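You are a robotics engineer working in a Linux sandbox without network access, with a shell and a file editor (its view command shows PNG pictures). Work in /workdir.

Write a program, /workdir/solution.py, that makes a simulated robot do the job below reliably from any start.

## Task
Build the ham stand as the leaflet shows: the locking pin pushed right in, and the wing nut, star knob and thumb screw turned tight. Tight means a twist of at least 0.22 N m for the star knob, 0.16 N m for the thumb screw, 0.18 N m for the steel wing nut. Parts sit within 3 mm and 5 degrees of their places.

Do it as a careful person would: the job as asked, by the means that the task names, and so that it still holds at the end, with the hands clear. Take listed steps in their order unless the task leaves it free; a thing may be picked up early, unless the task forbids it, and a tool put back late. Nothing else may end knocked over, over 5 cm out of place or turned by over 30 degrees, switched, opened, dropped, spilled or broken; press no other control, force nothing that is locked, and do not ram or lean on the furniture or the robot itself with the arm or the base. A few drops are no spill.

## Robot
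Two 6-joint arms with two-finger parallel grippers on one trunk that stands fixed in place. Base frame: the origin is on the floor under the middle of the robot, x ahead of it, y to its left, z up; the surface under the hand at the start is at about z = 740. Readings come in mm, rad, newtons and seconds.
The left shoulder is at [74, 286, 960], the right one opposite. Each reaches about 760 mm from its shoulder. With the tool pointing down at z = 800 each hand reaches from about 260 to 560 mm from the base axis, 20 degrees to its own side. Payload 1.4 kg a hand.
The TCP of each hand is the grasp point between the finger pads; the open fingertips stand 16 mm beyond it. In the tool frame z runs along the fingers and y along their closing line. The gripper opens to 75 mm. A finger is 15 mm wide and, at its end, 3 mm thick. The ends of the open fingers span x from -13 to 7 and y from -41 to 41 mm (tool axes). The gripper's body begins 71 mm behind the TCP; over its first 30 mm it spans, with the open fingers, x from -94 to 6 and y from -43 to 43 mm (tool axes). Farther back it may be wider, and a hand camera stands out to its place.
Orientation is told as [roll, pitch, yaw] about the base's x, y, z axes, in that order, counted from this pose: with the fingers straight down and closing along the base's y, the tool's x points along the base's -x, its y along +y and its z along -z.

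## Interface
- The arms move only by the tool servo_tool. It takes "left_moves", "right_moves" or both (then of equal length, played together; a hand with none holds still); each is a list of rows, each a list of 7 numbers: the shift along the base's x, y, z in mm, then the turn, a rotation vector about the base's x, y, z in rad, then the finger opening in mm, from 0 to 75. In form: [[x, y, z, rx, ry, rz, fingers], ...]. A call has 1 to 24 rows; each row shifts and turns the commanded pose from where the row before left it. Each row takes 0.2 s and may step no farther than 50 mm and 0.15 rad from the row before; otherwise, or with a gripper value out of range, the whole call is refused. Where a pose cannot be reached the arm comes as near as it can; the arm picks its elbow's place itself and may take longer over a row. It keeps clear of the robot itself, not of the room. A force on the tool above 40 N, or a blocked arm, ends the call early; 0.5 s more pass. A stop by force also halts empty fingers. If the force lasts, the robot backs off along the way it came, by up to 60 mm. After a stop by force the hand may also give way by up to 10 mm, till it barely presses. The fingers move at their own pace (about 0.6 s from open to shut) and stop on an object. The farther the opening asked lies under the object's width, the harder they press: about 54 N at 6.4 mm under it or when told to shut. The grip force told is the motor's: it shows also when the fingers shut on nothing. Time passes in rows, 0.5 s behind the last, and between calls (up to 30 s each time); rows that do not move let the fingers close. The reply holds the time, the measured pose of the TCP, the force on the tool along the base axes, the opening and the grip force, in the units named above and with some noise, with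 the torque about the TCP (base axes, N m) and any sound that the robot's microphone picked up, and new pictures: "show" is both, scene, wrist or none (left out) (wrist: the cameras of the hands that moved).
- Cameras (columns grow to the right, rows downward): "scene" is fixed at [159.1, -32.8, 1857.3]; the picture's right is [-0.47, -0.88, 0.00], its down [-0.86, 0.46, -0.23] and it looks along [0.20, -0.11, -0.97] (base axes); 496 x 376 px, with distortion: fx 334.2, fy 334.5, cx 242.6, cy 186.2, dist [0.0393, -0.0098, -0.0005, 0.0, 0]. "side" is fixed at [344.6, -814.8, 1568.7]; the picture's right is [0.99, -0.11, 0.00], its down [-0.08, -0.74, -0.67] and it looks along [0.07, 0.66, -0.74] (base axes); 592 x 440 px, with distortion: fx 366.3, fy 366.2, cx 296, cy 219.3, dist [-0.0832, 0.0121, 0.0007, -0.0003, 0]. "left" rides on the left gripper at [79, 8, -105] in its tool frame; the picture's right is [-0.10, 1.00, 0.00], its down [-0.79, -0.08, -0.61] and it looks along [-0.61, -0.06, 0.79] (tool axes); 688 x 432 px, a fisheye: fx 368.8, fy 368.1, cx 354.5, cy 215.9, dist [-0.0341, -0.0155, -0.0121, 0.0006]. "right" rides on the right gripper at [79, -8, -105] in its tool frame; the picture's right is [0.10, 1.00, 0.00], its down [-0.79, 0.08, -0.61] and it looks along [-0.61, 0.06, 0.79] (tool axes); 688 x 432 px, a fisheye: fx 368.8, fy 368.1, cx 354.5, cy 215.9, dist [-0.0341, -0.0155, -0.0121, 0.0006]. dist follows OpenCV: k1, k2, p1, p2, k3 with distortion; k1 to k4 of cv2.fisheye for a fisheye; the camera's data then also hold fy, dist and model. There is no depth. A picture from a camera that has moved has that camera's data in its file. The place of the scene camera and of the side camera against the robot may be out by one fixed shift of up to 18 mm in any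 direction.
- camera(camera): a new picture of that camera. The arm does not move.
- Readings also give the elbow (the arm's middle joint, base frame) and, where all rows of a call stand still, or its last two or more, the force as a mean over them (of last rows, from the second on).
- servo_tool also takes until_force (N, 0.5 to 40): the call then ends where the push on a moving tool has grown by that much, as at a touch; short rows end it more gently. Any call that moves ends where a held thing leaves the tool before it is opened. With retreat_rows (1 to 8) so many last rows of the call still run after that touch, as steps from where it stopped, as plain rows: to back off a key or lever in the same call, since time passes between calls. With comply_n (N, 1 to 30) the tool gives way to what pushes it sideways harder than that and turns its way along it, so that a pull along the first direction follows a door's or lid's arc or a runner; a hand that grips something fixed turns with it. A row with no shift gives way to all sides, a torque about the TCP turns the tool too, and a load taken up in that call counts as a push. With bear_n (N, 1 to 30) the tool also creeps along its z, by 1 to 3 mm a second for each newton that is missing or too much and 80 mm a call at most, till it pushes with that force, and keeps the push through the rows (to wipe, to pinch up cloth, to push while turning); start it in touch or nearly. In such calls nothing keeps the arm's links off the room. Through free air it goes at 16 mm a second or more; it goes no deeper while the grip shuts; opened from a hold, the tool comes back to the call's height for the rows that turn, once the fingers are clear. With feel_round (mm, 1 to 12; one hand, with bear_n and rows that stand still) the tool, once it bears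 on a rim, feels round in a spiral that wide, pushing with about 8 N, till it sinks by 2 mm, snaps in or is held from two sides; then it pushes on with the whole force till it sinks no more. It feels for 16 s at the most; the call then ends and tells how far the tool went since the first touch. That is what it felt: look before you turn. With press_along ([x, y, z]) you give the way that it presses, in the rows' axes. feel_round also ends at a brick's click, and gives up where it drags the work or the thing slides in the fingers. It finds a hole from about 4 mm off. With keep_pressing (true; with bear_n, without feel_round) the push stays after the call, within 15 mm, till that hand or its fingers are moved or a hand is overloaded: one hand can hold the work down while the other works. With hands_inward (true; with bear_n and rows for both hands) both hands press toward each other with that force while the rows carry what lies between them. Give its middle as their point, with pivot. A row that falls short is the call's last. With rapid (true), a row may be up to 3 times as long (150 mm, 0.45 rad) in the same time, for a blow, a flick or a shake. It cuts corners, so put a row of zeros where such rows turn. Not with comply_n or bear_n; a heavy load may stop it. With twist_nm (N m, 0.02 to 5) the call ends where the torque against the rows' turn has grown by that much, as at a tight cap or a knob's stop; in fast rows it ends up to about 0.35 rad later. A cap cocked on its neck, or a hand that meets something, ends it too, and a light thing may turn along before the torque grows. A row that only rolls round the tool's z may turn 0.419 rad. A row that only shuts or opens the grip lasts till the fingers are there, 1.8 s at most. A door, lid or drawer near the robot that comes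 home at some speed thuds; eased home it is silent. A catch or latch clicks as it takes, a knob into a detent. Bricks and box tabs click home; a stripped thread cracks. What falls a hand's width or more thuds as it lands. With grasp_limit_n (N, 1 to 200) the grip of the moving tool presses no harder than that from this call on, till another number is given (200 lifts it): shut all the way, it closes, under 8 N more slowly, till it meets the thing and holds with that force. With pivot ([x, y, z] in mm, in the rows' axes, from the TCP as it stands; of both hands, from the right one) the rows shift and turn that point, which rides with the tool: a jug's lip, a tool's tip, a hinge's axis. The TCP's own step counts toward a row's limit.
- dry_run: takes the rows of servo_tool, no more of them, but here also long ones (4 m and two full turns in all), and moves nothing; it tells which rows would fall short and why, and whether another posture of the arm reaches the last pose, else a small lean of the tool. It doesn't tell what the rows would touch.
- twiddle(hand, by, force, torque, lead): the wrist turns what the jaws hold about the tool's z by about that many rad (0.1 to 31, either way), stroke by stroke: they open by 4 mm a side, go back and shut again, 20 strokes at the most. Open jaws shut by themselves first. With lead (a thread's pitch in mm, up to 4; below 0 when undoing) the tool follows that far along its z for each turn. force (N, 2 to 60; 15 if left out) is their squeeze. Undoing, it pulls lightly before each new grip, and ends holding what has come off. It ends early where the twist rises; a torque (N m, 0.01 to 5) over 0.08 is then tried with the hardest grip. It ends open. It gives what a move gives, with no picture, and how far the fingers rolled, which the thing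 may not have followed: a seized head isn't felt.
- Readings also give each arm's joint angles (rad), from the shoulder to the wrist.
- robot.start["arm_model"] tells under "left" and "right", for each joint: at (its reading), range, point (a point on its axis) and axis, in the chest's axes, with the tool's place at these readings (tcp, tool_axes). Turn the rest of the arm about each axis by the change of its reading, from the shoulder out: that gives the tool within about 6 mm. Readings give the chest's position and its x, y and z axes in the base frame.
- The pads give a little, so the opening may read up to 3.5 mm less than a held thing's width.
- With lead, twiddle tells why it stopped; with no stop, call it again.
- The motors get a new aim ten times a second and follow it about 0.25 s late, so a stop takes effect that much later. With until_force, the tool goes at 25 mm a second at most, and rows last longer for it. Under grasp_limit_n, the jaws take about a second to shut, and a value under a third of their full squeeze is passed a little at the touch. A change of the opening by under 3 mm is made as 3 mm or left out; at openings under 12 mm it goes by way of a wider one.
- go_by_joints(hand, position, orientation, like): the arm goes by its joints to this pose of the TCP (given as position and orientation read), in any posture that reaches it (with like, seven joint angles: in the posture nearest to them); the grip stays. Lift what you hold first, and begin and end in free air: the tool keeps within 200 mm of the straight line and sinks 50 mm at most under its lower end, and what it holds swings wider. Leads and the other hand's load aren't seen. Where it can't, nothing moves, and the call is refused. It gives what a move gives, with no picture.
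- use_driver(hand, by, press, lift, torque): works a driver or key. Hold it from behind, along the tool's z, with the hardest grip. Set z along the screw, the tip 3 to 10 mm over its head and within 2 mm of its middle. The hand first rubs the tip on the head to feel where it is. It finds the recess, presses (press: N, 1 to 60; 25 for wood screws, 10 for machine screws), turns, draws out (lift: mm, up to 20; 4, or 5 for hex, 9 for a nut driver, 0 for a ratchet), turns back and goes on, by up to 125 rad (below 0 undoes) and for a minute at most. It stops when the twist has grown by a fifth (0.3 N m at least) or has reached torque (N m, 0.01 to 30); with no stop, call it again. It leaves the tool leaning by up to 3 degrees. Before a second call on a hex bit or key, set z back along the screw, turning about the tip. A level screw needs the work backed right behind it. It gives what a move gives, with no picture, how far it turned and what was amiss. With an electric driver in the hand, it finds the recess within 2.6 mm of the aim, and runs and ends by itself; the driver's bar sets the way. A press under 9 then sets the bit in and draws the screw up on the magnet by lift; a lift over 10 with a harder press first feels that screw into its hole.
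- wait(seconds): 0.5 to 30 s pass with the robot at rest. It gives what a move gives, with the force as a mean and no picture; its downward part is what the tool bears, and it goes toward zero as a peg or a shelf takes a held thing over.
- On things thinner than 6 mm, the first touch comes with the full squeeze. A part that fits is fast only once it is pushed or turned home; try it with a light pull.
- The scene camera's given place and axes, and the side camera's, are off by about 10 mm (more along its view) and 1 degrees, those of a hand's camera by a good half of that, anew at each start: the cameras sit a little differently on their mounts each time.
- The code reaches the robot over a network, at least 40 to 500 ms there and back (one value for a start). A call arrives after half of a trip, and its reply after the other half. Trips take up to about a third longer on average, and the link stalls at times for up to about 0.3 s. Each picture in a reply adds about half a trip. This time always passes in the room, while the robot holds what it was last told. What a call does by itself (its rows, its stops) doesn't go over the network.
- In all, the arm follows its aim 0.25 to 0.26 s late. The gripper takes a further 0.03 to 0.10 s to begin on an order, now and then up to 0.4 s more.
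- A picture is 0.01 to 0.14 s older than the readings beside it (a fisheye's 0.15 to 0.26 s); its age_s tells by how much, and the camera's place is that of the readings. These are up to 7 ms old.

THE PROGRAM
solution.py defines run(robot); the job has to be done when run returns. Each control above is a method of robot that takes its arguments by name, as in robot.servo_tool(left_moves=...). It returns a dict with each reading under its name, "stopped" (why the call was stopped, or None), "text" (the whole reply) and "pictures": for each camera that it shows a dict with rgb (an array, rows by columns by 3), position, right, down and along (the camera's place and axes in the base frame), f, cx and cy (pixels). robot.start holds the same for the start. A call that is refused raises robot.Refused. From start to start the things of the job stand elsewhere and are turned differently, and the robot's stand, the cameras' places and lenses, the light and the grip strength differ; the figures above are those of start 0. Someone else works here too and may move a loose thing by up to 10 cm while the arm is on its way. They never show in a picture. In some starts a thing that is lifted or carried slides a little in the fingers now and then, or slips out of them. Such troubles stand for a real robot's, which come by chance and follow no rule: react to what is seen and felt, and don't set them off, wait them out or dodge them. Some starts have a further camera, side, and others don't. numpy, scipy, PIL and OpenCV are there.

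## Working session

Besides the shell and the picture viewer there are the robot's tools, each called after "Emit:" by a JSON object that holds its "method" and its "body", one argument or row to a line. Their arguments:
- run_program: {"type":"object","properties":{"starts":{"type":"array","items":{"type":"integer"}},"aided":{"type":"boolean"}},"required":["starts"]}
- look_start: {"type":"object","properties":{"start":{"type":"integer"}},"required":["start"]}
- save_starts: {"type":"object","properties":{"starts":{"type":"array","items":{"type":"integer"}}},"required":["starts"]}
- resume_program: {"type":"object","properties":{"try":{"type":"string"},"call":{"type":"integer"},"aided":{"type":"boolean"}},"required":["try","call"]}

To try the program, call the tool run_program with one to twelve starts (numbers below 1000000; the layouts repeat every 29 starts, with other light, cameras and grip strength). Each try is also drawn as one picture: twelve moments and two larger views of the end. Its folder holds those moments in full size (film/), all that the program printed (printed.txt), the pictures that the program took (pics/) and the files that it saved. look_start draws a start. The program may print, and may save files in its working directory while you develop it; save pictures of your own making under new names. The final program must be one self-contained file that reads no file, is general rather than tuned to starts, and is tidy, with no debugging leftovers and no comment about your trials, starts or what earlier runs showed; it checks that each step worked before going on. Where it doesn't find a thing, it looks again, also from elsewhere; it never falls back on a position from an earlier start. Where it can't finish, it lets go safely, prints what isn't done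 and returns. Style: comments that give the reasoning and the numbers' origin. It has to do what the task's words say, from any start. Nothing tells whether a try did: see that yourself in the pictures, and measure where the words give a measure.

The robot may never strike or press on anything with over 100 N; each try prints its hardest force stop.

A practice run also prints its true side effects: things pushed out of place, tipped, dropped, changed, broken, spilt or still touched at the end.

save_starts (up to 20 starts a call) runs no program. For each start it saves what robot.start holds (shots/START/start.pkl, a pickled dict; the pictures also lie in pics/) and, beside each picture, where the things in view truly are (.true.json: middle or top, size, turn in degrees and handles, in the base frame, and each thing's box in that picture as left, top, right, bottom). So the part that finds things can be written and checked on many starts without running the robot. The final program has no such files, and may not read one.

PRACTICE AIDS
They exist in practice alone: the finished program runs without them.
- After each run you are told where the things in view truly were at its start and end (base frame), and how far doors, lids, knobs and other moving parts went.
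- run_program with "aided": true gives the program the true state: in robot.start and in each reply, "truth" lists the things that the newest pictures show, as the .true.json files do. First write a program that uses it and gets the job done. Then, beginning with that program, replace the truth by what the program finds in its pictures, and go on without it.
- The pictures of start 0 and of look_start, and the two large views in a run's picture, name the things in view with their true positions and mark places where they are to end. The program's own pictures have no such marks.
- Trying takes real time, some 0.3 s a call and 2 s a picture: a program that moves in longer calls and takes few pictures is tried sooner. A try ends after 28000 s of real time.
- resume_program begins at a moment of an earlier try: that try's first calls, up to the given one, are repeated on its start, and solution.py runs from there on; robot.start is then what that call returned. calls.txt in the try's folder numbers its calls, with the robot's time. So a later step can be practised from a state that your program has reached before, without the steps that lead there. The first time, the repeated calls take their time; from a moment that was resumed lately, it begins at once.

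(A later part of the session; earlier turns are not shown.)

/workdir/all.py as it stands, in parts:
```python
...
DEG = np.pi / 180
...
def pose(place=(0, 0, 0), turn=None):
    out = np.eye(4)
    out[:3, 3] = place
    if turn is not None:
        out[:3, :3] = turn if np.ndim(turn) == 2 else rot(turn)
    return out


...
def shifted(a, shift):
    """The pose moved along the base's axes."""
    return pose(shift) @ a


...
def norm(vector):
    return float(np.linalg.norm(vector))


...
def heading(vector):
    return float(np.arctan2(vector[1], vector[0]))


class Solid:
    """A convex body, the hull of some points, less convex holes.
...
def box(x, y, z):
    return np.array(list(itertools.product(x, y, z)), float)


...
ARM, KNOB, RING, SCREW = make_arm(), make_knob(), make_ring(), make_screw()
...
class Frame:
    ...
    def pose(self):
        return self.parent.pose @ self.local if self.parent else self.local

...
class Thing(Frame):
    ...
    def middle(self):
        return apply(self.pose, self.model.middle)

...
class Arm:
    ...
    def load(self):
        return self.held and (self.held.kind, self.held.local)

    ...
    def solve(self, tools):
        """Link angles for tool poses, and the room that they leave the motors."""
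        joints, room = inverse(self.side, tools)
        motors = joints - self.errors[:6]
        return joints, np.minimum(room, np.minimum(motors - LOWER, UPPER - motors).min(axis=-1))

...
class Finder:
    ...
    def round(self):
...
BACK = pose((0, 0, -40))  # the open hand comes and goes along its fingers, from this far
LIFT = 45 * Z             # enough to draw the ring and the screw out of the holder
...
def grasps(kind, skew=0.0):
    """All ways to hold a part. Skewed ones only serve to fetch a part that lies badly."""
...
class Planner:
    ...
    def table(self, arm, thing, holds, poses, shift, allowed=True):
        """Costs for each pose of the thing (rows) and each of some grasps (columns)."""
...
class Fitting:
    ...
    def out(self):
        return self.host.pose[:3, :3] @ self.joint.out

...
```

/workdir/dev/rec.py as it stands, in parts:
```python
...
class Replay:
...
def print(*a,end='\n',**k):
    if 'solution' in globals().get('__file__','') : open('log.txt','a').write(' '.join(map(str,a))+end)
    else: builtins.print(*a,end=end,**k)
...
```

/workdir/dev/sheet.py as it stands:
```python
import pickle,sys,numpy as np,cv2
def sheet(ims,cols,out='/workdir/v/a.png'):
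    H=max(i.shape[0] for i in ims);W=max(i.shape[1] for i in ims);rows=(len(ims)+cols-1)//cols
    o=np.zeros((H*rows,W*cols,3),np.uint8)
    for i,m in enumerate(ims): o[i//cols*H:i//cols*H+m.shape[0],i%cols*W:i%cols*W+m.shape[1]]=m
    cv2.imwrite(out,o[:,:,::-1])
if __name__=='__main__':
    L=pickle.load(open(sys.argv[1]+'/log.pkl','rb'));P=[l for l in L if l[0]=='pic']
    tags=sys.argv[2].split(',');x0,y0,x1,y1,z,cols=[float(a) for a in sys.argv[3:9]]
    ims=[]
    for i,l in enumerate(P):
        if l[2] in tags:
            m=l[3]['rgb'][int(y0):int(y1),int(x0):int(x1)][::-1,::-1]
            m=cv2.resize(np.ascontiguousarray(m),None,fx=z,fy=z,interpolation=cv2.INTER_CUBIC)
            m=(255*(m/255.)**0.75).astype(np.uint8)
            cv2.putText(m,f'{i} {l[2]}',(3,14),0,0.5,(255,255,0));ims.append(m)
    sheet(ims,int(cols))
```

```bash
cd /workdir; cat src/g_search.py
```

```text
# ------------------------------------------------------------------ finding things

def ramp(values, low, high):
    return ((values - low) / (high - low)).clip(0, 1)


class Shot:
    """A picture with the state of the arm that took it, kept for searching."""

    def __init__(self, arm, view):
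        self.arm, self.view, self.state = arm, view, (arm.motors, arm.slack)
        hand = inv(arm.camera.local)
        self.screens = [(fingers(round(2 * arm.opening) / 2), hand, 1.5), (PALM, hand, 1.5)]
        self.clear = ~(self.cover(*self.screens[0][:2]) | self.cover(*self.screens[1][:2]))
        self.camera = arm.camera.pose

    @contextlib.contextmanager
    def revisit(self):
        """Thinks of the arm as it stood for this picture."""
        arm = self.arm
        now, (arm.motors, arm.slack) = (arm.motors, arm.slack), self.state
        arm.shake()
        yield
        arm.motors, arm.slack = now
        arm.shake()

    def cover(self, model, seen):
        """The pixels that a model covers, with a rim of 3 px."""
        mask = np.zeros(self.view.rgb.shape[:2], np.uint8)
        for solid in model.solids:
            ends = solid.points[[edge[:2] for edge in solid.edges]]
            points = apply(seen, np.linspace(ends[:, 0], ends[:, 1], 9).reshape(-1, 3))
            points = points[points[:, 2] > 5]
            if len(points):
                cv2.fillConvexPoly(mask, cv2.convexHull(self.view.project(points).astype(np.int32)), 1)
        return cv2.dilate(mask, np.ones((7, 7), np.uint8)) > 0

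    def at(self, image, points):
        """Values of an image at a grid of points of the room, and whether each is in view."""
        pixels = self.view.project(apply(inv(self.camera), points))
        return sample(image, pixels), self.view.inside(pixels) & (sample(self.clear.astype(np.uint8), pixels) > 0)

    def colours(self, green):
        """How wooden, steely and dark each pixel is against the table's green.

        Red over green exceeds the table's by 0.15 on steel and 0.45 on wood;
        green over blue by 0.4 on wood; the knob is a third as bright.
        """
        light, red, yellow = np.moveaxis(self.view.channels - green, 2, 0)
        wood = ramp(red, 0.15, 0.3) * ramp(yellow, 0.05, 0.2)
        dark = ramp(-light, 0.6, 0.95) * (1 - wood)
        return {"wood": wood, "dark": dark, "steel": ramp(red, 0.04, 0.11) * (1 - wood) * (1 - dark)}


def level_grid(low, high, cell, height):
    x, y = np.meshgrid(np.arange(low[0], high[0], cell), np.arange(low[1], high[1], cell), indexing="ij")
    return np.dstack([x, y, np.full(x.shape, height)])


class Finder:
    """Searches the table for things by colour and shape, and confirms them by their edges."""

    # Inward swing, reach, pitch and inward turn of the hand for a round of pictures. Together
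    # they show each spot of the table at least twice; 1000 mm up the hand passes over everything.
    ROUND = [(60, 300, 0, -70), (45, 250, 10, -35), (25, 380, 10, 10), (-15, 350, 10, 105),
             (0, 300, 10, -20), (-15, 350, 0, -70)]

    def __init__(self, bench):
        self.bench, self.green = bench, {}

    def station(self, arm, swing, reach, pitch, turn, height=1000):
        yaw = -arm.side * swing * DEG
        place = (60 + reach * np.cos(yaw), 300 * arm.side + reach * np.sin(yaw), height)
        return arm.solve(tool_pose(place, yaw, pitch * DEG) @ yawed(arm.side * turn * DEG))[0]

    def park(self, arm):
        goal = self.station(arm, -22, 220, 10, 0, 1020)
        if abs(arm.joints - goal).max() > 0.1:
            self.bench.travel(arm, goal)

    def round(self):
        shots = []
        for arm in self.bench.arms:
            self.park(self.bench.other(arm))
            for station in self.ROUND:
                with contextlib.suppress(Trouble):
                    self.bench.travel(arm, self.station(arm, *station), 0, 15)  # shut fingers hide the least
                    shots.append(Shot(arm, arm.look()))
        return shots

    def calibrate(self):
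        """Finds the board and learns the arms' errors from it; gives the pictures."""
        bench, shots = self.bench, self.round()
        self.find_table(shots)
        self.find_board(shots)
        for arm in bench.arms[::-1]:
            self.park(bench.other(arm))
            for _ in range(5):
                with contextlib.suppress(Trouble):
                    bench.travel(arm, self.telling_view(arm))
                    view = arm.look()
                    bench.observe(arm, view, bench.things[BOARD])
                    shots.append(Shot(arm, view))
        for shot in shots:
            with shot.revisit():
                shot.camera = shot.arm.camera.pose
        self.find_table(shots)
        return shots

    def survey(self, shots):
        self.find_leaflet(shots)
        for kind in (HOLDER, ARM, POST, PIN, RING, REST, KNOB, NUT, SCREW):
            self.find(kind, shots)
        self.bench.floor = TABLE - 1  # a fingertip may graze it

    def find_table(self, shots):
        """The table's colour in each camera, and where that colour ends."""
        grid = level_grid((100, -900), (1100, 900), 8, TABLE)
        votes = np.zeros(grid.shape[:2])
        for arm in self.bench.arms:
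            seen = [(shot, *shot.at(shot.view.channels, grid)) for shot in shots if shot.arm is arm]
            # Nothing else there has so little red in it as the table.
            middle = (abs(grid[..., :2] - (450, 0)) < (250, 450)).all(axis=-1)
            colours = np.vstack([values[ok & middle] for _, values, ok in seen])
            self.green[arm] = np.median(colours[colours[:, 1] < np.percentile(colours[:, 1], 60)], axis=0)
            for shot, values, ok in seen:
                votes += ok * np.where(abs(values - self.green[arm])[..., 1:].max(axis=-1) < 0.07, 1, -1)
        # Narrow bits of green elsewhere are worn away; the 16 mm that this takes off the top are given back, less 6.
        patches = cv2.connectedComponents(cv2.erode((votes > 0).astype(np.uint8), np.ones((5, 5), np.uint8)))[1]
        cells = grid[patches == np.bincount(patches[patches > 0]).argmax()]
        middle, size, angle = cv2.minAreaRect(np.float32(cells[:, :2]))
        corners = cv2.boxPoints((middle, (size[0] + 20, size[1] + 20), angle))
        self.bench.top = Solid([(*corner, z) for corner in corners for z in (0, 2000)])

    def find_leaflet(self, shots):
        """It stands on a patch of table that no picture shows, facing the robot; green shows before and beside it."""
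        grid, board = level_grid((100, -900), (1100, 900), 8, TABLE), self.bench.things[BOARD]
        free = np.zeros(grid.shape[:2])
        for shot in shots:
            values, ok = shot.at(shot.view.channels, grid)
            free = np.maximum(free, ok & (abs(values - self.green[shot.arm])[..., 1:].max(axis=-1) < 0.07))
        free[BOARD.model.distance(apply(inv(board.pose), grid + 10 * Z)) < 8] = 0.5
        found = []
        for yaw in np.arange(-135, -45, 2) * DEG:
            x, y, _ = np.moveaxis(apply(yawed(-yaw), level_grid((-320, -320), (321, 321), 8, 0)), -1, 0)
            inside = (abs(x) < 206) & (y > 4) & (y < 190)
            before, beside = (abs(x) < 210) & (abs(y + 12) < 10), (abs(abs(x) - 225) < 12) & (abs(y - 40) < 50)
            scores = cv2.filter2D(free, -1, sum(sign * part / part.sum() for sign, part in ((-2, inside), (1, before), (1, beside))))
            found.append((scores.max(), yawed(yaw, grid.reshape(-1, 3)[scores.argmax()])))
        score, where = max(found, key=lambda entry: entry[0])
        if score > 1:  # of 2
            self.bench.add(LEAFLET).lay(where, 8, 0.03)

    def find_board(self, shots):
        bench = self.bench
        guess = self.candidates(BOARD, self.paint(BOARD, shots))[0][1]
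        shots = sorted(shots, key=lambda shot: -self.share(shot, BOARD, guess))
        # Before they are calibrated, the cameras are up to 20 mm and some degrees off.
        ends = [self.weigh(BOARD, guess @ turn, shots, [10, 10, 8, 0.03, 0.03, 0.04]) for turn in BOARD.alike]
        board = bench.add(BOARD)
        bench.table.blur([15, 15, 0, 0, 0, 0.04], guess)
        board.lay(max(ends, key=lambda end: end[0])[1], 0.1, 0.0005)
        count = 0
        for shot in shots:
            if self.share(shot, BOARD, board.pose) > 0.3:
                with shot.revisit():
                    count += bench.observe(shot.arm, shot.view, board, 0.5, shot.screens)
        if count < 3:
            raise Trouble("the board is not found")

    def telling_view(self, arm):
        """Link angles that show the board and at which the arm's pose is least sure."""
        bench, board = self.bench, self.bench.things[BOARD]
        joints = bench.rng.uniform([-0.4, -0.8, 0.7, -0.6, 0.6, -1.8], [1.1, 1.0, 2.4, 1.4, 2.5, 1.8], (3000, 6))
        tools = forward(arm.side, joints)[0]
        seen = apply(inv(tools @ arm.camera.local), board.middle[None])[:, 0]
        # The middle of the picture's free half lies 16 degrees above its centre.
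        good = (unit(seen) @ (0, -0.28, 0.96) > 0.95) & (seen[:, 2] < 480) & (tools[:, 0, 3] < 520)
        joints = joints[good & (arm.solve(tools)[1] > 0.08)][:60]
        joints = joints[bench.clearance(arm, joints, arm.opening) > 20]
        if not len(joints):
            raise Trouble("no view of the board")
        doubts = []
        for angles in joints:
            slopes = arm.features(angles, np.sign(arm.joints - angles))[:, :-6]
            doubt = slopes @ bench.belief.covariance[arm.slot, arm.slot][:-6, :-6] @ slopes.T
            lever = np.diag([1, 1, 1, 150, 150, 150]) @ jacobian(arm.side, angles)
            doubts.append(np.trace(lever @ doubt @ lever.T))
        return joints[np.argmax(doubts)]

    def viewpoints(self, arm, points, used=(), rise=55 * DEG, ignore=(), others=(None,)):
        """(cost, link angles) of the best place for a camera to see some points from, if there is one.

        It is near, about rise above level, far in angle from the camera places already used,
        and clear of the other arm at each of some link angles.
        """
        bench, rng, count, middle = self.bench, self.bench.rng, 9000, np.mean(points, axis=0)
        high, around = rng.normal(rise, 0.3, count).clip(0.1, 1.5), rng.uniform(0, 2 * np.pi, count)
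        ways = np.column_stack([np.cos(high) * np.cos(around), np.cos(high) * np.sin(around), np.sin(high)])
        least = 130 + 1.2 * np.linalg.norm(points - middle, axis=1).max()
        distance = least + rng.exponential(60, count)
        right = unit(np.cross(ways, rng.normal(size=(count, 3))))
        cameras = np.tile(np.eye(4), (count, 1, 1))
        # The part of the picture that the fingers leave free lies 17 degrees above its centre.
        cameras[:, :3, :3] = np.stack([right, np.cross(right, ways), -ways], axis=-1) @ rot(-17 * DEG * X)
        cameras[:, :3, 3] = middle + ways * distance[:, None]
        joints, reach = arm.solve(cameras @ inv(arm.camera.local))
        costs = (distance - least) / 60 + 2 * abs(high - rise) + 0.05 / reach.clip(0.01) + 0.3 * abs(joints - arm.joints).max(axis=1)
        for place in used:
            costs += 4 * (ways @ unit(place - middle)).clip(0) ** 4
        order = [k for k in np.argsort(costs) if reach[k] > 0.08]
        other = bench.other(arm)
        screens = [(thing.model, thing.pose) for thing in bench.things.values() if thing not in ignore]
        screens.append((hand_body(round(other.opening)), other.pose))
        links, best = LINK_SHARES @ forward(other.side, other.joints)[1], (np.inf, None)
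        while order and costs[order[0]] < best[0]:
            free, order = np.array(order[:200]), order[200:]
            for angles in others:
                free = free[bench.clearance(arm, joints[free], 0, others=angles) > 22] if len(free) else free
            for k in free[costs[free] < best[0]]:
                eye = cameras[k, :3, 3]
                hidden = np.any([model.hides(apply(inv(where), eye), apply(inv(where), points)) for model, where in screens], axis=0)
                behind = (cdist(np.linspace(eye, middle, 12), links) < LINK_RADII).any()
                best = min(best, (costs[k] + 8 * max(hidden.mean(), behind), joints[k]), key=lambda entry: entry[0])
        return best

    def close_looks(self, points, count, ignore=(), rise=50 * DEG, before=()):
        """Pictures of some points from near by, each from another side than those before."""
        bench, shots = self.bench, []
        for _ in range(count + 2):
            used = [shot.camera[:3, 3] for shot in (*before, *shots)]
            options = [(*self.viewpoints(arm, points, used, rise, ignore), arm) for arm in bench.arms if not arm.held]
            _, joints, arm = min(options, key=lambda option: option[0])
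            with contextlib.suppress(Trouble):
                if joints is not None:
                    self.park(bench.other(arm))
                    bench.travel(arm, joints, 0)
                    view = arm.look()
                    bench.scan(arm, view, ())
                    shots.append(Shot(arm, view))
            if len(shots) == count:
                break
        return shots

    def locate(self, thing):
        """Makes sure of where a loose thing lies: it looks where the thing was, then round there, then all over the table."""
        was, wrong = thing.middle, []
        if not thing.lost and self.confirm(thing):
            return
        for near in (True, False, True, False)[int(was[2] < TABLE):]:
            # Till the thing is found the hands keep above its full height.
            for arm in self.bench.arms:
                self.park(arm)
            self.bench.floor = TABLE + min(2 * thing.model.radius, 190)
            shots = self.close_looks(was + box(both(80), both(80), (0,)), 3, (thing,), 65 * DEG) if near else self.round()
            self.bench.floor = TABLE - 1
            for _ in range(2):
                if self.find(thing.kind, shots, was[:2] + [[-220], [220]] if near else None, wrong):
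                    if self.confirm(thing):
                        return
                    wrong.append(thing.middle)
        raise Trouble(f"the {thing.kind.name} is not found")

    def confirm(self, thing):
        """Close looks tell whether a thing is about where it is believed to be, and how it lies there."""
        kind = thing.kind
        shots = self.close_looks(apply(thing.pose, kind.skin), 2, (thing,))
        reach = kind.model.radius + 20
        if not shots or not self.find(kind, shots, thing.middle[:2] + [[-reach], [reach]]):
            return False
        if kind is POST:  # its cross hole shows only from low down
            foot = kind.skin[kind.skin[:, 2] < 40]
            shots += self.close_looks(apply(thing.pose, foot), 1, (thing,), 20 * DEG)
        evidence, count = np.zeros(len(kind.alike)), 0
        for shot in shots:
            with shot.revisit():
                count += self.bench.observe(shot.arm, shot.view, thing)
                evidence += [self.bench.fit(shot.arm, shot.view, thing, turn=turn).evidence for turn in kind.alike]
        note('confirm', kind.name, count, len(shots), evidence.round(1))
        if evidence.argmax():
            thing.lay(thing.pose @ kind.alike[evidence.argmax()], 2, 2 / kind.model.radius)
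        return count >= min(len(shots), 2)

    def share(self, shot, kind, where):
        return shot.at(shot.view.channels, apply(where, kind.skin)[None])[1].mean()

    def best_shots(self, kind, where, shots, count=3):
        middle = apply(where, kind.model.middle)
        return sorted(shots, key=lambda shot: -self.share(shot, kind, where) / norm(shot.camera[:3, 3] - middle))[:count]

    def paint(self, kind, shots):
        """For each picture, where it has a thing's colour, and where that counts: what a known thing explains says nothing."""
        images = {}
        for shot in shots:
            colours = shot.colours(self.green[shot.arm])
            known = np.zeros(shot.clear.shape, np.float32)
            for other in self.bench.others(kind):
                covered = shot.cover(other.model, inv(shot.camera) @ other.pose)
                known = np.maximum(known, covered * (colours["wood"] if other.kind.colour == "wood" else 1))
            images[shot] = np.dstack([colours[kind.colour], 1 - known]).astype(np.float32)
        return images

    def read(self, shot, image, grid):
        """A painted picture's colour at some points, and how far it counts: not where they are seen against floor or wall."""
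        (values, ok), eye = shot.at(image, grid), shot.camera[:3, 3]
        behind = eye + (grid - eye) * (TABLE - eye[2]) / (grid[..., 2:] - eye[2]).clip(max=-1)
        return values[..., 0], values[..., 1] * (ok & (self.bench.top.distance(behind) < 0))

    def candidates(self, kind, images, area=None):
        """Poses at which the thing's colour fills its cross-sections and ends at their rims, best first."""
        bounds = np.percentile(self.bench.top.points[:, :2], (0, 100), axis=0)
        low, high = bounds if area is None else np.clip(area, *bounds)
        cell = float(np.clip(kind.model.radius / 18, 2.5, 8))
        pad = int((kind.model.radius + 30) / cell)
        yaws = np.linspace(0, 2 * np.pi, int(np.clip(kind.model.radius / 2, 24, 72)), endpoint=False)
        rng, found = np.random.default_rng(0), []
        for rest in kind.rests + kind.perches:
            rest = shifted(rest, -apply(rest, kind.model.middle) * (1, 1, 0))
            levels = []
            for height in np.percentile(apply(rest, kind.skin)[:, 2], [15, 50, 85]) - 1:
                grid, total, weight = level_grid(low, high, cell, height), 0.02, 0.3
                for shot, image in images.items():
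                    colour, trust = self.read(shot, image, grid)
                    trust *= 300 ** 2 / ((grid - shot.camera[:3, 3]) ** 2).sum(axis=-1)
                    total, weight = total + trust * colour, weight + trust
                local = level_grid((-pad * cell,) * 2, (pad * cell,) * 2, cell, height)
                inside = kind.model.gap(apply(inv(rest), local)) < 1.5
                away = cv2.distanceTransform((~inside).astype(np.uint8), cv2.DIST_L2, 3) * cell
                rim = (away > cell) & (away < 8 + 2 * cell)
                levels.append((np.pad((total / weight) ** 1.5, 2 * pad, constant_values=0.2).astype(np.float32),
                               [rng.permutation(local[part])[:70] for part in (inside, rim)]))
            # Only spots with much of the colour about them are worth all the turns.
            size = 2 * int(0.4 * kind.model.radius / cell) + 3
            dense = cv2.blur(sum(level for level, _ in levels), (size, size))[2 * pad:-2 * pad, 2 * pad:-2 * pad]
            dense -= 0.7 * cv2.blur(dense, (3 * size, 3 * size))
            i, j = np.unravel_index(np.argsort(-dense, axis=None)[:2500], dense.shape)
            scores = np.zeros((len(yaws), len(i)))
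            for score, yaw in zip(scores, yaws):
                for level, parts in levels:
                    for sign, points in zip((1, -1), parts):
                        steps = np.round(apply(yawed(yaw), points)[:, :2] / cell).astype(int) + 2 * pad
                        cells = (i * level.shape[1] + j)[:, None] + steps @ (level.shape[1], 1)
                        score += sign * level.ravel()[cells].mean(axis=1) / len(levels)
            for _ in range(5):
                k, n = np.unravel_index(scores.argmax(), scores.shape)
                found.append((scores[k, n], yawed(yaws[k], grid[i[n], j[n]] * (1, 1, 0)) @ rest))
                near = np.hypot(i - i[n], j - j[n]) * cell < 0.3 * kind.model.radius + 8
                scores[np.outer(self.twins(kind, rest, yaws, yaws[k]) | kind.small, near)] = -1
        return sorted(found, key=lambda entry: -entry[0])

    def overlaps(self, kind, poses, shot, image, cell, reach):
        """How well the outlines of some poses cover the thing's colour in a picture (0 to 1), for each shift on the table.

        Gives also the share of each pose that the picture shows.
        """
        eye, middle, points = shot.camera[:3, 3], apply(poses[0], kind.model.middle), apply(poses, kind.cloud)
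        shown = np.ones(points.shape[:2], bool)
        for other in self.bench.others(kind):
            back = inv(other.pose)
            shown[shown] = ~other.model.hides(apply(back, eye), apply(back, points[shown]))
        # Outline and colour are both cast onto the level through the thing's middle.
        flat = eye + (points - eye) * (middle[2] - eye[2]) / (points[..., 2:] - eye[2]).clip(max=-20)
        cells = ((flat - middle)[..., :2] / cell).round().astype(int).clip(-60, 60)
        half = abs(cells).max() + 6
        size = (half + reach + 0.5) * cell
        colour, trust = self.read(shot, image, level_grid(middle[:2] - size + cell / 2, middle[:2] + size, cell, middle[2]))
        masks = np.zeros((len(poses), 2 * half + 1, 2 * half + 1), np.float32)
        masks[(np.nonzero(shown)[0], *(cells[shown] + half).T)] = 1
        masks = np.array([cv2.morphologyEx(mask, cv2.MORPH_CLOSE, np.ones((3, 3))) for mask in masks])
        halos = np.array([cv2.dilate(mask, np.ones((13, 13))) for mask in masks])
        common, own, near = (np.tensordot(shapes, sliding_window_view(layer, shapes.shape[1:]), ((1, 2), (2, 3)))
                             for shapes, layer in ((masks, trust * colour), (masks, trust), (halos, trust * colour)))
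        return common / (own + near - common + 5), shown.mean(axis=1) * own[:, reach, reach] / (masks.sum(axis=(1, 2)) + 1)

    def silhouettes(self, kind, guess, images):
        """Poses near a guess whose outlines match the pictures, best first."""
        cell, found = kind.model.radius / 14, []
        reach, slip = int(6 + 8 / cell), 2 * round(4 / cell) + 1  # the cameras' places disagree by up to 4 mm
        yaws, shots = np.arange(0, 360, 10) * DEG, self.best_shots(kind, guess, images, 4)
        for rest in kind.rests + kind.perches:
            rest = shifted(rest, -apply(rest, kind.model.middle) * (1, 1, 0))
            poses = np.array([yawed(yaw, apply(guess, kind.model.middle) * (1, 1, 0)) @ rest for yaw in yaws])
            total, weight = 0, 0.2
            for shot in shots:
                maps, shares = self.overlaps(kind, poses, shot, images[shot], cell, reach)
                maps = 0.9 * maximum_filter(maps, (1, slip, slip)) + 0.1 * maps
                total, weight = total + maps * shares[:, None, None], weight + shares[:, None, None]
            scores = total / weight
            for _ in range(2):
                k, i, j = np.unravel_index(scores.argmax(), scores.shape)
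                found.append((scores[k, i, j], shifted(poses[k], cell * np.array([i - reach, j - reach, 0]))))
                scores[self.twins(kind, rest, yaws, yaws[k])] = 0
        least = max(0.3, 0.75 * max(score for score, _ in found))
        return [(score, where) for score, where in found if score > least]

    def twins(self, kind, rest, yaws, yaw):
        """Which turns of a thing on the table are much the same as this one."""
        twins = [yawed(yaw) @ rest @ turn @ inv(rest) for turn in kind.same]
        return np.any([abs(wrap(yaws - heading(twin[:3, 0]))) < 0.7 for twin in twins if twin[2, 2] > 0.9], axis=0)

    def vacant(self, kind, where):
        """Whether a pose leaves the known things their room."""
        skin = apply(where, kind.skin)
        return all((other.model.gap(apply(inv(other.pose), skin)) < -3).mean() < 0.1 for other in self.bench.others(kind))

    def weigh(self, kind, where, shots, sigma=None):
        """Fits a guess in the three best pictures; gives the evidence and the mean of the fitted poses."""
        middle = apply(where, kind.model.middle)
        size = max(kind.model.radius / 70, 1)
        root = adjoint(inv(where) @ pose(middle)) * (sigma or [3 * size, 3 * size, 1.5, 0.012, 0.012, 0.12 / size])
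        fits = []
        for shot in self.best_shots(kind, where, shots):
            back = inv(shot.camera)
            screens = shot.screens + [(other.model, back @ other.pose, -0.3) for other in self.bench.others(kind)]
            fits.append(Fit(shot.view, kind.model, back @ where, root @ root.T, screens))
        weights = np.array([max(fit.evidence, 0) + 1e-3 for fit in fits])
        moved = where @ from_twist(weights @ [fit.twist for fit in fits] / weights.sum())
        turn = rotvec(moved[:3, :3] @ where[:3, :3].T)[2]
        where = shifted(turned(where, middle, turn * Z), (apply(moved, kind.model.middle) - middle) * (1, 1, 0))
        return sum(fit.evidence for fit in fits) / max(sum(fit.count for fit in fits), 10), where

    def find(self, kind, shots, area=None, wrong=()):
        """Looks for a thing in some pictures, except at places known to be wrong, and if it is there believes so."""
        images, tried = self.paint(kind, shots), list(wrong)
        # Colour and edges together score 0.7 or more on a small thing and under 0.4 elsewhere; on a big one over 0.2.
        best, answer, self.log = 0.45 if kind.small else 0.1, None, []
        candidates = self.candidates(kind, images, area)
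        for score, guess in candidates[:12 if kind.small else 5]:
            place = apply(guess, kind.model.middle)
            if score < 0.05 or any(norm((place - other)[:2]) < 12 for other in tried) or (kind.small and best > 0.65):
                continue
            if kind.small:  # cross-sections tell where it is, but not how it lies
                tried.append(place)
                guesses = self.silhouettes(kind, guess, images)
            else:
                guesses = [(score, guess)] * bool(score > 0.7 * candidates[0][0])
            for (score, guess), turn in itertools.product(guesses, kind.alike):
                evidence, where = self.weigh(kind, guess @ turn, shots)
                self.log.append((kind, score, evidence, where))
                if evidence + score > best and self.vacant(kind, where):
                    best, answer = evidence + score, where
        if answer is not None:
            self.bench.add(kind).lay(answer, 3, min(4 / kind.model.radius, 0.15))
        return answer is not None
```

```bash
cd /workdir; grep -E "^\[[0-9]+\] t=|^calls" runs/065_start4/log.txt | cut -c1-170; cat dev/s2.py; cat dev/build.sh dev/ed.py dev/env.py; ls runs | tail -15; df -h /workdir | tail -1
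```

```text
[50] t=256  == ck begin0 call 50
[104] t=354  == ck hover0 call 104
[168] t=475 spiked rest in board [-115.    0.   49.] yaw 0 tilt 0 foot [764.0, 814.0] == ck placed0 call 168
[176] t=490  == ck begin1 call 176
[412] t=1013  == ck hover1 call 412
[439] t=1069 wing nut in board [-68.  -1.  44.] yaw 166 tilt 0 foot [773.0, 794.0] == ck placed1 call 439
[848] t=1658  == ck begin2 call 848
[874] t=1699  == ck hover2 call 874
[931] t=1802 upright in board [150.   1. 116.] yaw 0 tilt 0 foot [764.0, 949.0] == ck placed2 call 931
[940] t=1823  == ck begin3 call 940
[989] t=1893  == ck hover3 call 989
[1062] t=2053 locking pin in board [150. -17.  44.] yaw 0 tilt 2 foot [772.0, 796.0] == ck placed3 call 1062
[1069] t=2083  == ck begin4 call 1069
[1111] t=2144  == ck hover4 call 1111
[1135] t=2188 wooden arm in board [107.   1. 183.] yaw 0 tilt 3 foot [909.0, 936.0] == ck placed4 call 1135
[1143] t=2202  == ck begin5 call 1143
[1161] t=2225  == ck hover5 call 1161
[1190] t=2262 star knob in board [147.   1. 213.] yaw 149 tilt 1 foot [941.0, 965.0] == ck placed5 call 1190
[1514] t=2630  == ck begin6 call 1514
[1543] t=2658  == ck hover6 call 1543
[1583] t=2714 hoof ring in board [ 67.   3. 226.] yaw 0 tilt 1 foot [913.0, 1019.0] == ck placed6 call 1583
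[1590] t=2726  == ck begin7 call 1590
[1633] t=2792  == ck hover7 call 1633
[1654] t=2824 thumb screw in board [ 66.   3. 281.] yaw 179 tilt 1 foot [988.0, 1054.0] == ck placed7 call 1654
calls 1956 pics 0 real 3142 robot 2403 clock 4974.5
from env import *
from multiprocessing import Pool
ORDER=(LEAFLET,HOLDER,ARM,POST,PIN,RING,REST,KNOB,NUT,SCREW)
def one(k):
    F,shots,truth=load_shots(f'02[678]_start{k}');B=F.bench;t0=time.process_time();info={}
    cache=f'/workdir/dev/cache/{k}.pkl';old=pickle.load(open(cache,'rb')) if os.path.exists(cache) else {}
    for kind in ORDER:
        if KINDS and kind.name not in KINDS and kind.name in old: B.add(kind).lay(old[kind.name],3,.1)
        elif kind is LEAFLET: F.find_leaflet(shots);info[kind]=[]
        else: F.find(kind,shots);info[kind]=sorted(F.log,key=lambda e:-e[1]-e[2])
    pickle.dump({kk.name:t.pose for kk,t in B.things.items()},open(cache,'wb'))
    P=[(t,truth[TRUE_NAMES.get(t.kind.name,t.kind.name)]) for t in B.things.values() if TRUE_NAMES.get(t.kind.name,t.kind.name) in truth]
    a=np.array([t.middle[0]+1j*t.middle[1] for t,_ in P]);b=np.array([u['centre'][0]+1j*u['centre'][1] for _,u in P]);w=np.array([t.kind is not LEAFLET for t,_ in P])*1.
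    for _ in range(8):
        ca,cb=w@a/w.sum(),w@b/w.sum();r=w@((b-cb)*np.conj(a-ca));r/=abs(r)+1e-9;d=(a-ca)*r+cb-b;w=1/(1+abs(d)**2/4)
    out=[]
    def off(kind,where):
        u=truth[TRUE_NAMES.get(kind.name,kind.name)];m=apply(where,kind.model.middle);return np.hypot(abs(((m[0]+1j*m[1])-ca)*r+cb-complex(*u["centre"][:2])),m[2]-u['centre'][2])
    for kind,log in info.items():
        log=sorted(log,key=lambda e:-e[1]-e[2]);t=B.things.get(kind);u=truth[TRUE_NAMES.get(kind.name,kind.name)]
        dy=t and wrap((heading(t.pose[:3,0])+np.angle(r))/DEG-u['yaw']-30*(kind is KNOB),{KNOB:60,POST:90,NUT:180,SCREW:180,RING:180}.get(kind,360))
        if not t or off(kind,t.pose)>(20 if kind is LEAFLET else 7) or abs(dy)>(35 if kind is NUT else 8):
            out.append(f'{kind.name} dy {dy or 0:.0f} '+' '.join(f'({s:.2f} {e:.2f} {off(kind,wh):.0f})' for _,s,e,wh in log[:4]))
        elif KINDS and log: out.append(f'ok {log[0][1]:.2f} {log[0][2]:.2f}')
    return f'{k} {time.process_time()-t0:.0f}s {np.abs(B.top.planes[:,3]).round()[:4]} '+' | '.join(out)
KINDS=[a for a in sys.argv[1:] if not a.isdigit()]
if __name__=='__main__':
    os.makedirs('cache',exist_ok=True)
    with Pool(2) as p:
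        for s in p.imap(one,[int(a) for a in sys.argv[1:] if a.isdigit()] or range(29)): print(s,flush=True)
#!/bin/bash
# build.sh main.py : dev build of solution.py
cd /workdir; cat src/*.py dev/tools.py dev/rec.py "$@" > solution.py; python -m py_compile solution.py
def sub(f,a,b):
    f='/workdir/'+f;s=open(f).read();assert s.count(a)==1,(f,a,s.count(a));open(f,'w').write(s.replace(a,b))
import glob,pickle,json,sys,time,os
_src=''.join(open(f).read() for f in sorted(glob.glob(os.environ.get('SRC','/workdir/src')+'/*.py')))
open('/workdir/all.py','w').write(_src);exec(compile(_src,'/workdir/all.py','exec'),globals())
exec(open('/workdir/dev/tools.py').read())
sys.path.insert(0,'/workdir/dev')
from sheet import sheet
def pics(run):
    return [l for l in pickle.load(open(glob.glob(f'/workdir/runs/{run}*/log.pkl')[0],'rb')) if l[0]=='pic']
exec(open('/workdir/dev/rec.py').read())
060_start3
061_start3
062_start3
063_start3
064_start3
065_start1
065_start10
065_start11
065_start13
065_start14
065_start16
065_start17
065_start20
065_start4
065_start5
/dev/vda        252G  6.5G   75G   8% /
```

```bash
cd /workdir; cat dev/s2.txt | tail -n +13 | cut -c1-330; for k in 1 20; do echo "== $k"; grep -v "^stroke" runs/065_start$k/log.txt | cut -c1-200 | head -40; done; cat dev/w1.py
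```

```text
12 62s [ 190.  612.    0. 2000.] ok 0.48 0.37 | ok 0.61 0.36 | ok 0.57 0.25 | ok 0.68 0.45 | ok 0.80 0.26 | ok 0.38 0.27 | ok 0.77 0.37 | ok 0.77 0.21 | ok 0.70 0.16
13 64s [ 243.  615.    0. 2000.] ok 0.51 0.30 | ok 0.64 0.41 | upright dy -22 (0.35 -0.10 92) (0.35 -0.10 92) (0.37 -0.12 85) (0.33 -0.09 100) | ok 0.72 0.38 | ok 0.73 0.18 | ok 0.37 0.16 | ok 0.72 0.35 | ok 0.78 0.24 | ok 0.67 0.25
14 54s [ 287.  703.    0. 2000.] ok 0.47 0.37 | ok 0.63 0.45 | ok 0.49 0.35 | ok 0.71 0.47 | ok 0.74 0.27 | ok 0.31 0.21 | ok 0.74 0.44 | ok 0.77 0.26 | ok 0.69 0.27
15 58s [ 286.  561.    0. 2000.] ok 0.49 0.41 | ok 0.71 0.24 | ok 0.43 0.36 | ok 0.68 0.39 | ok 0.77 0.28 | ok 0.38 0.27 | ok 0.74 0.32 | ok 0.77 0.28 | ok 0.73 0.17
16 57s [ 230.  607.    0. 2000.] ok 0.50 0.38 | ok 0.75 0.39 | ok 0.54 0.30 | ok 0.71 0.42 | ok 0.75 0.24 | ok 0.37 0.23 | ok 0.73 0.25 | ok 0.76 0.23 | ok 0.65 0.17
17 53s [ 234.  662.    0. 2000.] ok 0.51 0.41 | ok 0.62 0.43 | ok 0.45 0.25 | ok 0.73 0.42 | ok 0.78 0.27 | ok 0.38 0.27 | ok 0.79 0.33 | ok 0.79 0.33 | ok 0.68 0.32
== 1
board 1,0,3 0 | aflet 4,4,4 1 | older 0,-0,0 0 | n arm -1,-2,0 0 | right 1,2,0 28 | g pin -0,-2,-0 -0 |  ring -0,-1,1 1 |  rest -0,1,0 -0 |  knob 0,-2,0 -28 | screw -1,1,0 -1 | g nut 0,1,-0 4 n=11
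[54] t=262  == ck begin0 call 54
confirm spiked rest 2 2 [194.1]
leg spiked rest 4.8 left w 40 skew 0.0 spot
leg spiked rest 1.7 right w 3 skew 0.0 direct
[94] t=336  == ck hover0 call 94
helper cost 1.8902119414313545
  aimed [20.4  0.4]
enter 0 -0.3 4.5
  aimed [21.   0.6]
enter 1 -0.7 1.5
  aimed [21.1  0.7]
enter 2 -0.1 5.0
helper cost 4.610525597275953
  aimed [20.1  0.5]
enter 3 -0.1 4.8
  aimed [21.7  0.2]
enter 4 -4.1 0.6
sink 0 [0.8 1. ] lowest 0.0
[149] t=458 spiked rest in board [-114.6   -0.    49. ] yaw 1 tilt 0 foot [764.0, 814.0] == ck placed0 call 149
inspect spiked rest 2 2 [0.2 0.2] spiked rest in board [-114.6   -0.    49. ] yaw 1 tilt 0 foot [764.0, 814.0]
[156] t=476  == ck begin1 call 156
confirm wing nut 2 2 [2.7]
leg wing nut 7.5 right w 36 skew 0.0 spot
leg wing nut 6.8 right w 36 skew 0.0 direct
[211] t=575  == ck hover1 call 211
helper cost 3.276314940509071
  aimed [19.   0.6]
enter 0 -2.7 3.4
  [221] STOP stopped in row 4 (right hand): the held thing left the tool; the commanded pose is now the measured one
[223] TROUBLE the wing nut has shifted in the hand feel < send < follow < enter < fit < attempt < build
== ck trouble0 call 223
Trying again: the wing nut has shifted in the hand.
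confirm board 2 2 [280.8  -7.3]
confirm wing nut 0 2 [-44.3]
confirm wing nut 0 2 [-44.8]
confirm wing nut 0 2 [-29.9]
confirm wing nut 0 2 [-43.4]
confirm wing nut 0 2 [-42.5]
confirm wing nut 0 2 [-45.4]
== 20
back off [-38.644]
board 0,-0,3 -0 | aflet 1,3,4 2 | older 0,-0,0 -1 | n arm -2,-2,0 -0 | right 1,-0,0 -2 | g pin -1,-1,-0 0 |  ring 3,3,1 -1 |  rest -1,-0,0 -0 |  knob 0,-2,0 -26 | screw 0,1,0 -2 | g nut 0,0,-0 -1 n=11
[52] t=255  == ck begin0 call 52
confirm spiked rest 2 2 [114.1]
leg spiked rest 2.8 left w 40 skew 0.0 direct
[73] t=308  == ck hover0 call 73
helper cost 1.8731607342064311
  aimed [21.4  0.6]
enter 0 -8.1 1.5
sink 0 [1.1 0.8] lowest 0.0
[95] t=360 spiked rest in board [-114.6    1.1   49. ] yaw 0 tilt 0 foot [764.0, 814.0] == ck placed0 call 95
inspect spiked rest 2 2 [0.2 0.5] spiked rest in board [-114.6    1.1   49. ] yaw 0 tilt 0 foot [764.0, 814.0]
[103] t=383  == ck begin1 call 103
confirm wing nut 0 2 [-27.1]
confirm wing nut 1 2 [-16.6]
confirm wing nut 2 2 [-3.6]
leg wing nut 1.7 left w 3.4 skew 0.0 direct
[135] TROUBLE the wing nut is not where it was close_on < take < fetch < bring < fit < attempt < build
== ck trouble0 call 135
Trying again: the wing nut is not where it was.
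confirm board 2 2 [260.3 -58.8]
confirm wing nut 1 2 [-19.9]
confirm wing nut 2 2 [12.6]
leg wing nut 7.2 left w 36 skew 0.0 spot
[185] TROUBLE no hand can take the wing nut choose < fetch < bring < fit < attempt < build
== ck trouble1 call 185
Trying again: no hand can take the wing nut.
confirm board 2 2 [248.5 -37.2]
confirm wing nut 0 2 [-26.6]
confirm wing nut 0 2 [-24.1]
confirm wing nut 1 2 [-18.7]
confirm wing nut 0 2 [-23.3]
[298] TROUBLE the wing nut is not found locate < attempt < build
== ck trouble2 call 298
Trying again: the wing nut is not found.
confirm board 2 2 [268.5 -30.9]
confirm wing nut 1 2 [-20.1]
confirm wing nut 1 2 [-21.3]
confirm wing nut 1 2 [-12.5]
confirm wing nut 0 2 [-22.4]
# w1.py RUN kind a b : truth of a thing along the calls, with forces
from env import *
R=Replay(sys.argv[1]);kinds=[k for k in all_kinds().values() if any(w in k.name for w in sys.argv[2].split(','))]
a,b=int(sys.argv[3]),int(sys.argv[4])
for i,(n,kw,r) in enumerate(R.all[:b]):
    for t in r.get('truth',[]): R.truth[t['name']]=t
    if i>=a:
        h='left' if 'left_moves' in kw or kw.get('hand')=='left' else 'right'
        rows=kw.get(h+'_moves') or []
        print(i,n[:5],h[0],len(rows),'pic' if r['pictures'] else '   ',np.round(r[h+'_position']),'op',r[h+'_opening'],np.round(r[h+'_ft_force']),(r.get('stopped') or '')[:40],*( [tr(R,k) for k in kinds] if r['pictures'] else []), [x for x in r['text'].splitlines() if 'sound' in x.lower() or 'hear' in x.lower()] or '')
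```

```bash
cd /workdir/dev; export OMP_NUM_THREADS=1; python - <<'E'
import pickle
L=pickle.load(open('/workdir/runs/065_start1/rec.pkl','rb'))
import numpy as np
for i in range(205,232):
    n,kw,r=L[i]
    h='left' if 'left_moves' in kw or kw.get('hand')=='left' else 'right'
    t=[t for t in r.get('truth',[]) if 'nut' in t['name']]
    print(i,n[:5],h[0],len(kw.get(h+'_moves') or []),np.round(r[h+'_position']),np.round(r[h+'_orientation'],2),r[h+'_opening'],r[h+'_gripper_force'],np.round(r[h+'_ft_force']),(r.get('stopped') or '')[:40],t and (t[0]['centre'],t[0]['tilt']),[x for x in r['text'].splitlines() if 'sound' in x.lower()])
E
python show.py '065_start1/' full 213 219 220 225 2>&1 | tail -2; cat show.py
```

```text
205 servo r 2 [ 362. -186.  770.] [-0.    0.57  1.92] 52.4 0.1 [1. 1. 1.]  ([373.0, -205.0, 747.0], 90) []
206 servo r 5 [ 365. -196.  757.] [-0.02  0.56  1.93] 52.4 0.1 [ 0.  1. -0.]  ([373.0, -205.0, 747.0], 90) []
207 servo r 2 [ 366. -196.  757.] [-0.02  0.56  1.93] 33.8 54.1 [0. 1. 1.]  ([373.0, -206.0, 747.0], 90) []
208 servo r 10 [ 365. -196.  802.] [-0.02  0.56  1.93] 33.8 53.6 [ 0. -0. -1.]  ([372.0, -207.0, 791.0], 90) []
209 servo r 2 [ 365. -196.  802.] [-0.02  0.56  1.93] 33.8 53.8 [ 1. -0. -0.]  ([372.0, -207.0, 792.0], 90) []
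210 servo r 24 [541. -40. 866.] [-0.64 -0.74  0.78] 33.8 53.8 [-3. -3. -0.]  ([553.0, -46.0, 853.0], 28) []
211 servo r 8 [544.  36. 819.] [-0.   -1.03  0.11] 33.8 53.6 [-2. -3.  1.]  ([557.0, 31.0, 804.0], 2) []
212 servo l 24 [548. 134. 858.] [-0.69 -0.93 -0.73] 0.0 37.4 [-4. -1.  0.]  ([557.0, 32.0, 804.0], 1) []
213 servo l 3 [553. 115. 849.] [-0.71 -1.01 -0.78] 0.0 38.0 [-3. -0.  0.]  ([557.0, 32.0, 804.0], 1) []
214 servo r 2 [545.  37. 820.] [ 0.   -1.03  0.1 ] 33.8 53.7 [ 1. -0. -0.]  ([557.0, 33.0, 804.0], 1) []
215 servo l 2 [554. 117. 848.] [-0.71 -1.01 -0.78] 0.0 38.3 [3. 1. 0.]  ([557.0, 33.0, 804.0], 1) []
216 servo r 11 [545.  33. 812.] [ 0.04 -1.03  0.06] 33.6 53.2 [0. 1. 2.]  ([557.0, 31.0, 798.0], 1) []
217 servo r 3 [544.  33. 812.] [ 0.02 -1.03  0.08] 33.6 53.4 [-1. -1.  2.]  ([556.0, 30.0, 797.0], 1) []
218 servo r 24 [546.  32. 803.] [ 0.02 -1.03  0.08] 33.6 53.3 [-1.  2.  1.]  ([558.0, 30.0, 790.0], 1) []
219 servo r 2 [546.  33. 805.] [ 0.03 -1.03  0.08] 33.6 52.9 [-0. -1.  0.]  ([558.0, 30.0, 790.0], 1) []
220 servo l 2 [553. 117. 848.] [-0.71 -1.01 -0.78] 0.0 38.0 [ 1.  0. -0.]  ([558.0, 30.0, 790.0], 1) []
221 servo r 6 [543.  33. 808.] [ 0.02 -1.02  0.1 ] 10.0 54.0 [-0. -0. -1.] stopped in row 4 (right hand): the held  ([556.0, 38.0, 789.0], 41) []
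222 wait r 0 [543.  33. 808.] [ 0.02 -1.02  0.1 ] 10.0 54.1 [-0. -1. -0.]  ([556.0, 38.0, 789.0], 41) []
223 go_by r 0 [543.  33. 808.] [ 0.02 -1.02  0.1 ] 10.0 53.8 [1. 1. 0.]  ([556.0, 38.0, 789.0], 41) []
224 servo l 24 [ 300.  378. 1018.] [-0.07 -0.26  0.32] 0.0 37.6 [ 0. -0.  1.]  ([556.0, 38.0, 789.0], 41) []
225 servo l 3 [ 280.  384. 1020.] [-0.02 -0.26  0.39] 0.0 37.5 [ 2. -1.  1.]  ([556.0, 38.0, 789.0], 41) []
226 servo r 6 [543.  32. 822.] [ 0.02 -1.02  0.09] 10.0 53.9 [ 1.  0. -2.]  ([555.0, 37.0, 802.0], 41) []
227 servo r 24 [ 503. -292.  851.] [-0.6  -0.07  0.76] 10.0 54.0 [ 0. -0.  1.]  ([504.0, -297.0, 832.0], 87) []
228 servo r 11 [ 342. -462.  806.] [0.   0.56 1.2 ] 10.0 54.3 [-1.  0.  2.]  ([335.0, -469.0, 793.0], 85) []
229 servo r 2 [ 343. -462.  807.] [0.   0.56 1.2 ] 10.0 53.2 [-1. -0. -0.]  ([335.0, -469.0, 793.0], 85) []
230 servo r 7 [ 345. -462.  767.] [-0.    0.55  1.2 ] 10.0 54.0 [-1. -0.  0.]  ([337.0, -469.0, 754.0], 85) []
231 servo r 3 [ 346. -462.  768.] [0.   0.55 1.21] 10.0 54.1 [-0.  0. -2.]  ([338.0, -469.0, 754.0], 85) []
  File "<string>", line 26, in __init__
IndexError: list index out of range
# show.py RUN [kind] call... : overlays of the fits at these calls
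from env import *
run=glob.glob(f'/workdir/runs/{sys.argv[1]}*')[0];RP=Replay(sys.argv[1]+'*');log=RP.all;N=pickle.load(open(run+'/notes.pkl','rb'));K=all_kinds();out=[]
args=sys.argv[2:];focus=None;cols=3;size=(480,400);pad=25;thin=1
while args and not args[0].isdigit():
    a=args.pop(0)
    if a=='big': cols=2;size=(720,560)
    elif a=='full': focus='full';cols=2;size=(688,432)
    elif a.startswith('pad'): pad=int(a[3:])
    elif a=='raw': thin=10**6
    else: focus=a
for c in map(int,args):
    notes={n[2]:n for n in N if n[0]==c}
    for name,p in RP.undo(log[c][2])['pictures'].items():
        v=View(p);items=[]
        for n in notes.values():
            items.append((K[n[2]].model,n[3],[(fingers(round(n[6]*2)/2),n[5],.5)]+[(K[o[2]].model,o[3],-.3) for o in notes.values() if o is not n]))
        crop=(0,0,688,432) if focus=='full' or not items else None
        for n,it in zip(notes.values(),items):
            if focus and focus in n[2]:
                A=Edges(v,*it,2).pixels
                if len(A): crop=(*np.maximum(A.min(0)-pad,0).astype(int),*np.minimum(A.max(0)+pad,v.size).astype(int))
        out.append(overlay(v,items,crop=crop,size=size,thin=thin,label=f'{c} '+' '.join(n[4].split(':')[1].split(' d')[0] for n in notes.values())))
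sheet(out,min(cols,len(out)))
```

```bash
cd /workdir; grep -v "^stroke" runs/065_start5/log.txt | cut -c1-180 | grep -n -A22 "ck begin7"; cat > dev/w11.py <<'E'
from env import *
R=Replay('065_start5');J=load(R.dir+'/ck_'+sys.argv[1]+'.pkl',R);B=J.bench
B.top=Solid(box(*B.area.T,(0,2000)))
for t in B.things.values(): print(t.kind.name,t.middle.round(),round(heading(t.pose[:3,0])/DEG),t.lost)
t=B.things[SCREW];P=J.hands.planner
for skew in (0,12*DEG,24*DEG,36*DEG):
  G=grasps(SCREW,skew) if skew else grasps(SCREW)
  for arm in B.arms:
    tools=t.pose@np.array([g.tool for g in G]);room=arm.solve(np.array([tools,tools@BACK,shifted(tools,LIFT)]))[1].min(0)
    c=P.table(arm,t,G,[t.pose],LIFT)[0]
    print(round(skew/DEG),arm.name,len(G),(room>.04).sum(),(c<np.inf).sum(),c.min())
E
cd dev; python w11.py trouble$(grep -c TROUBLE ../runs/065_start5/log.txt | awk '{print $1-1}')
```

```text
124:[1399] t=2582  == ck begin7 call 1399
125-confirm thumb screw 2 2 [43.8]
126-[1405] TROUBLE no hand can take the thumb screw choose < fetch < bring < fit < attempt < build
127-== ck trouble2 call 1405
128-Trying again: no hand can take the thumb screw.
129-confirm board 2 2 [269.2 -61.9]
130-confirm thumb screw 2 2 [42.7]
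131-[1418] TROUBLE no hand can take the thumb screw choose < fetch < bring < fit < attempt < build
132-== ck trouble3 call 1418
133-Trying again: no hand can take the thumb screw.
134-confirm board 2 2 [242.9 -48.6]
135-confirm thumb screw 2 2 [50.7]
136-[1433] TROUBLE no hand can take the thumb screw choose < fetch < bring < fit < attempt < build
137-== ck trouble4 call 1433
138-Trying again: no hand can take the thumb screw.
139-confirm board 2 2 [299.9 -28.8]
140-confirm thumb screw 2 2 [46.8]
141-[1449] TROUBLE no hand can take the thumb screw choose < fetch < bring < fit < attempt < build
142-== ck trouble5 call 1449
143-Trying again: no hand can take the thumb screw.
144-confirm board 1 2 [13.6 22.3]
145-confirm board 2 2 [298.3 -48.3]
146-confirm thumb screw 2 2 [29.9]
board [489. -44. 774.] -92 False
leaflet [796. -53. 878.] -93 False
holder [553. 337. 762.] -88 False
wooden arm [ 488. -152.  923.] -92 False
upright [ 486. -194.  857.] -93 False
locking pin [ 467. -194.  784.] -92 False
hoof ring [ 490. -111.  966.] -92 False
spiked rest [493.  71. 788.] -91 False
star knob [ 486. -193.  946.] -110 False
thumb screw [642.  87. 748.] 132 False
wing nut [491.  24. 777.] -116 False
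0 left 720 26 0 inf
0 right 720 47 0 inf
12 left 7912 623 0 inf
12 right 7912 591 0 inf
24 left 7976 612 0 inf
24 right 7976 478 0 inf
36 left 7784 674 0 inf
36 right 7784 365 0 inf
```

```bash
cd /workdir/dev; cat > w12.py <<'E'
# moves of things that nobody touched
import pickle,glob,sys,numpy as np
for f in sorted(glob.glob(f'/workdir/runs/{sys.argv[1]}*/rec.pkl')):
    L=pickle.load(open(f,'rb'));last={};out=[]
    for i,(n,kw,r) in enumerate(L):
        for t in r.get('truth',[]):
            c=np.array(t['centre'])
            if t['name'] in last:
                j,c0=last[t['name']]
                hands=[np.array(L[k][2][h+'_position']) for k in range(j,i+1) for h in('left','right') if h+'_position' in L[k][2]]
                if np.linalg.norm(c-c0)>15 and min(np.linalg.norm(h-c0) for h in hands)>75: out.append(f"{t['name']} {j}-{i} t={r['clock']:.0f} {c0}->{c}")
            last[t['name']]=(i,c)
    print(f.split('/')[-2],out[:4])
E
python w12.py 065; grep -n "leg" ../runs/065_start5/log.txt; grep -B1 -A1 "begin" ../runs/065_start5/log.txt | grep -o "ck begin.*"
```

```text
065_start1 ['steel wing nut 235-236 t=689 [  86. -563.   33.]->[  71. -992.    7.]']
065_start10 ['spiked rest 51-52 t=172 [384. 304. 765.]->[410. 253. 765.]']
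065_start11 ['hoof ring 1409-1410 t=3401 [562. -42. 966.]->[ 325. -193. 1486.]', 'hoof ring 1410-1411 t=3406 [ 325. -193. 1486.]->[ 457.  -44. 1183.]', 'hoof ring 1411-1412 t=3411 [ 457.  -44. 1183.]->[555. -57. 985.]', 'hoof ring 1413-1414 t=3418 [556. -57. 985.]->[ 293. -380.  922.]']
065_start13 []
065_start14 ['spiked rest 48-49 t=164 [457. 343. 765.]->[407. 379. 765.]', 'hoof ring 1624-1625 t=3914 [ 521. -171.  966.]->[ 498. -142. 1201.]', 'hoof ring 1625-1626 t=3919 [ 498. -142. 1201.]->[ 482. -192.  964.]', 'hoof ring 1627-1628 t=3925 [ 482. -192.  964.]->[ 230. -356.  964.]']
065_start16 []
065_start17 ['stand board 1966-1967 t=5785 [508. -23. 772.]->[431.  54. 772.]', 'spiked rest 1966-1967 t=5785 [512.  92. 789.]->[470. 162. 789.]', 'upright 1966-1967 t=5785 [ 503. -171.  857.]->[381. -87. 857.]', 'locking pin 1966-1967 t=5785 [ 485. -172.  784.]->[362. -81. 784.]']
065_start20 []
065_start4 []
065_start5 []
5:leg spiked rest 2.2 left w 40 skew 0.0 direct
31:leg wing nut 7.4 right w 36 skew 0.0 spot
32:leg wing nut 4.9 right w 36 skew 0.0 spot
33:leg wing nut 1.0 left w 36 skew 0.0 direct
78:leg upright 0.6 right w 30 skew 0.0 direct
93:leg locking pin 5.7 left w 7.6 skew 0.0 handover
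110:leg wooden arm 1.9 right w 40 skew 0.0 direct
116:leg wooden arm 2.6 right w 40 skew 0.0 direct
128:leg star knob 1.0 right w 37.6 skew 0.0 direct
161:leg hoof ring 1.2 left w 22 skew 0.0 direct
ck begin0 call 54
ck begin1 call 102
ck begin2 call 774
ck begin3 call 854
ck begin4 call 954
ck begin5 call 1028
ck begin6 call 1345
ck begin7 call 1399
```

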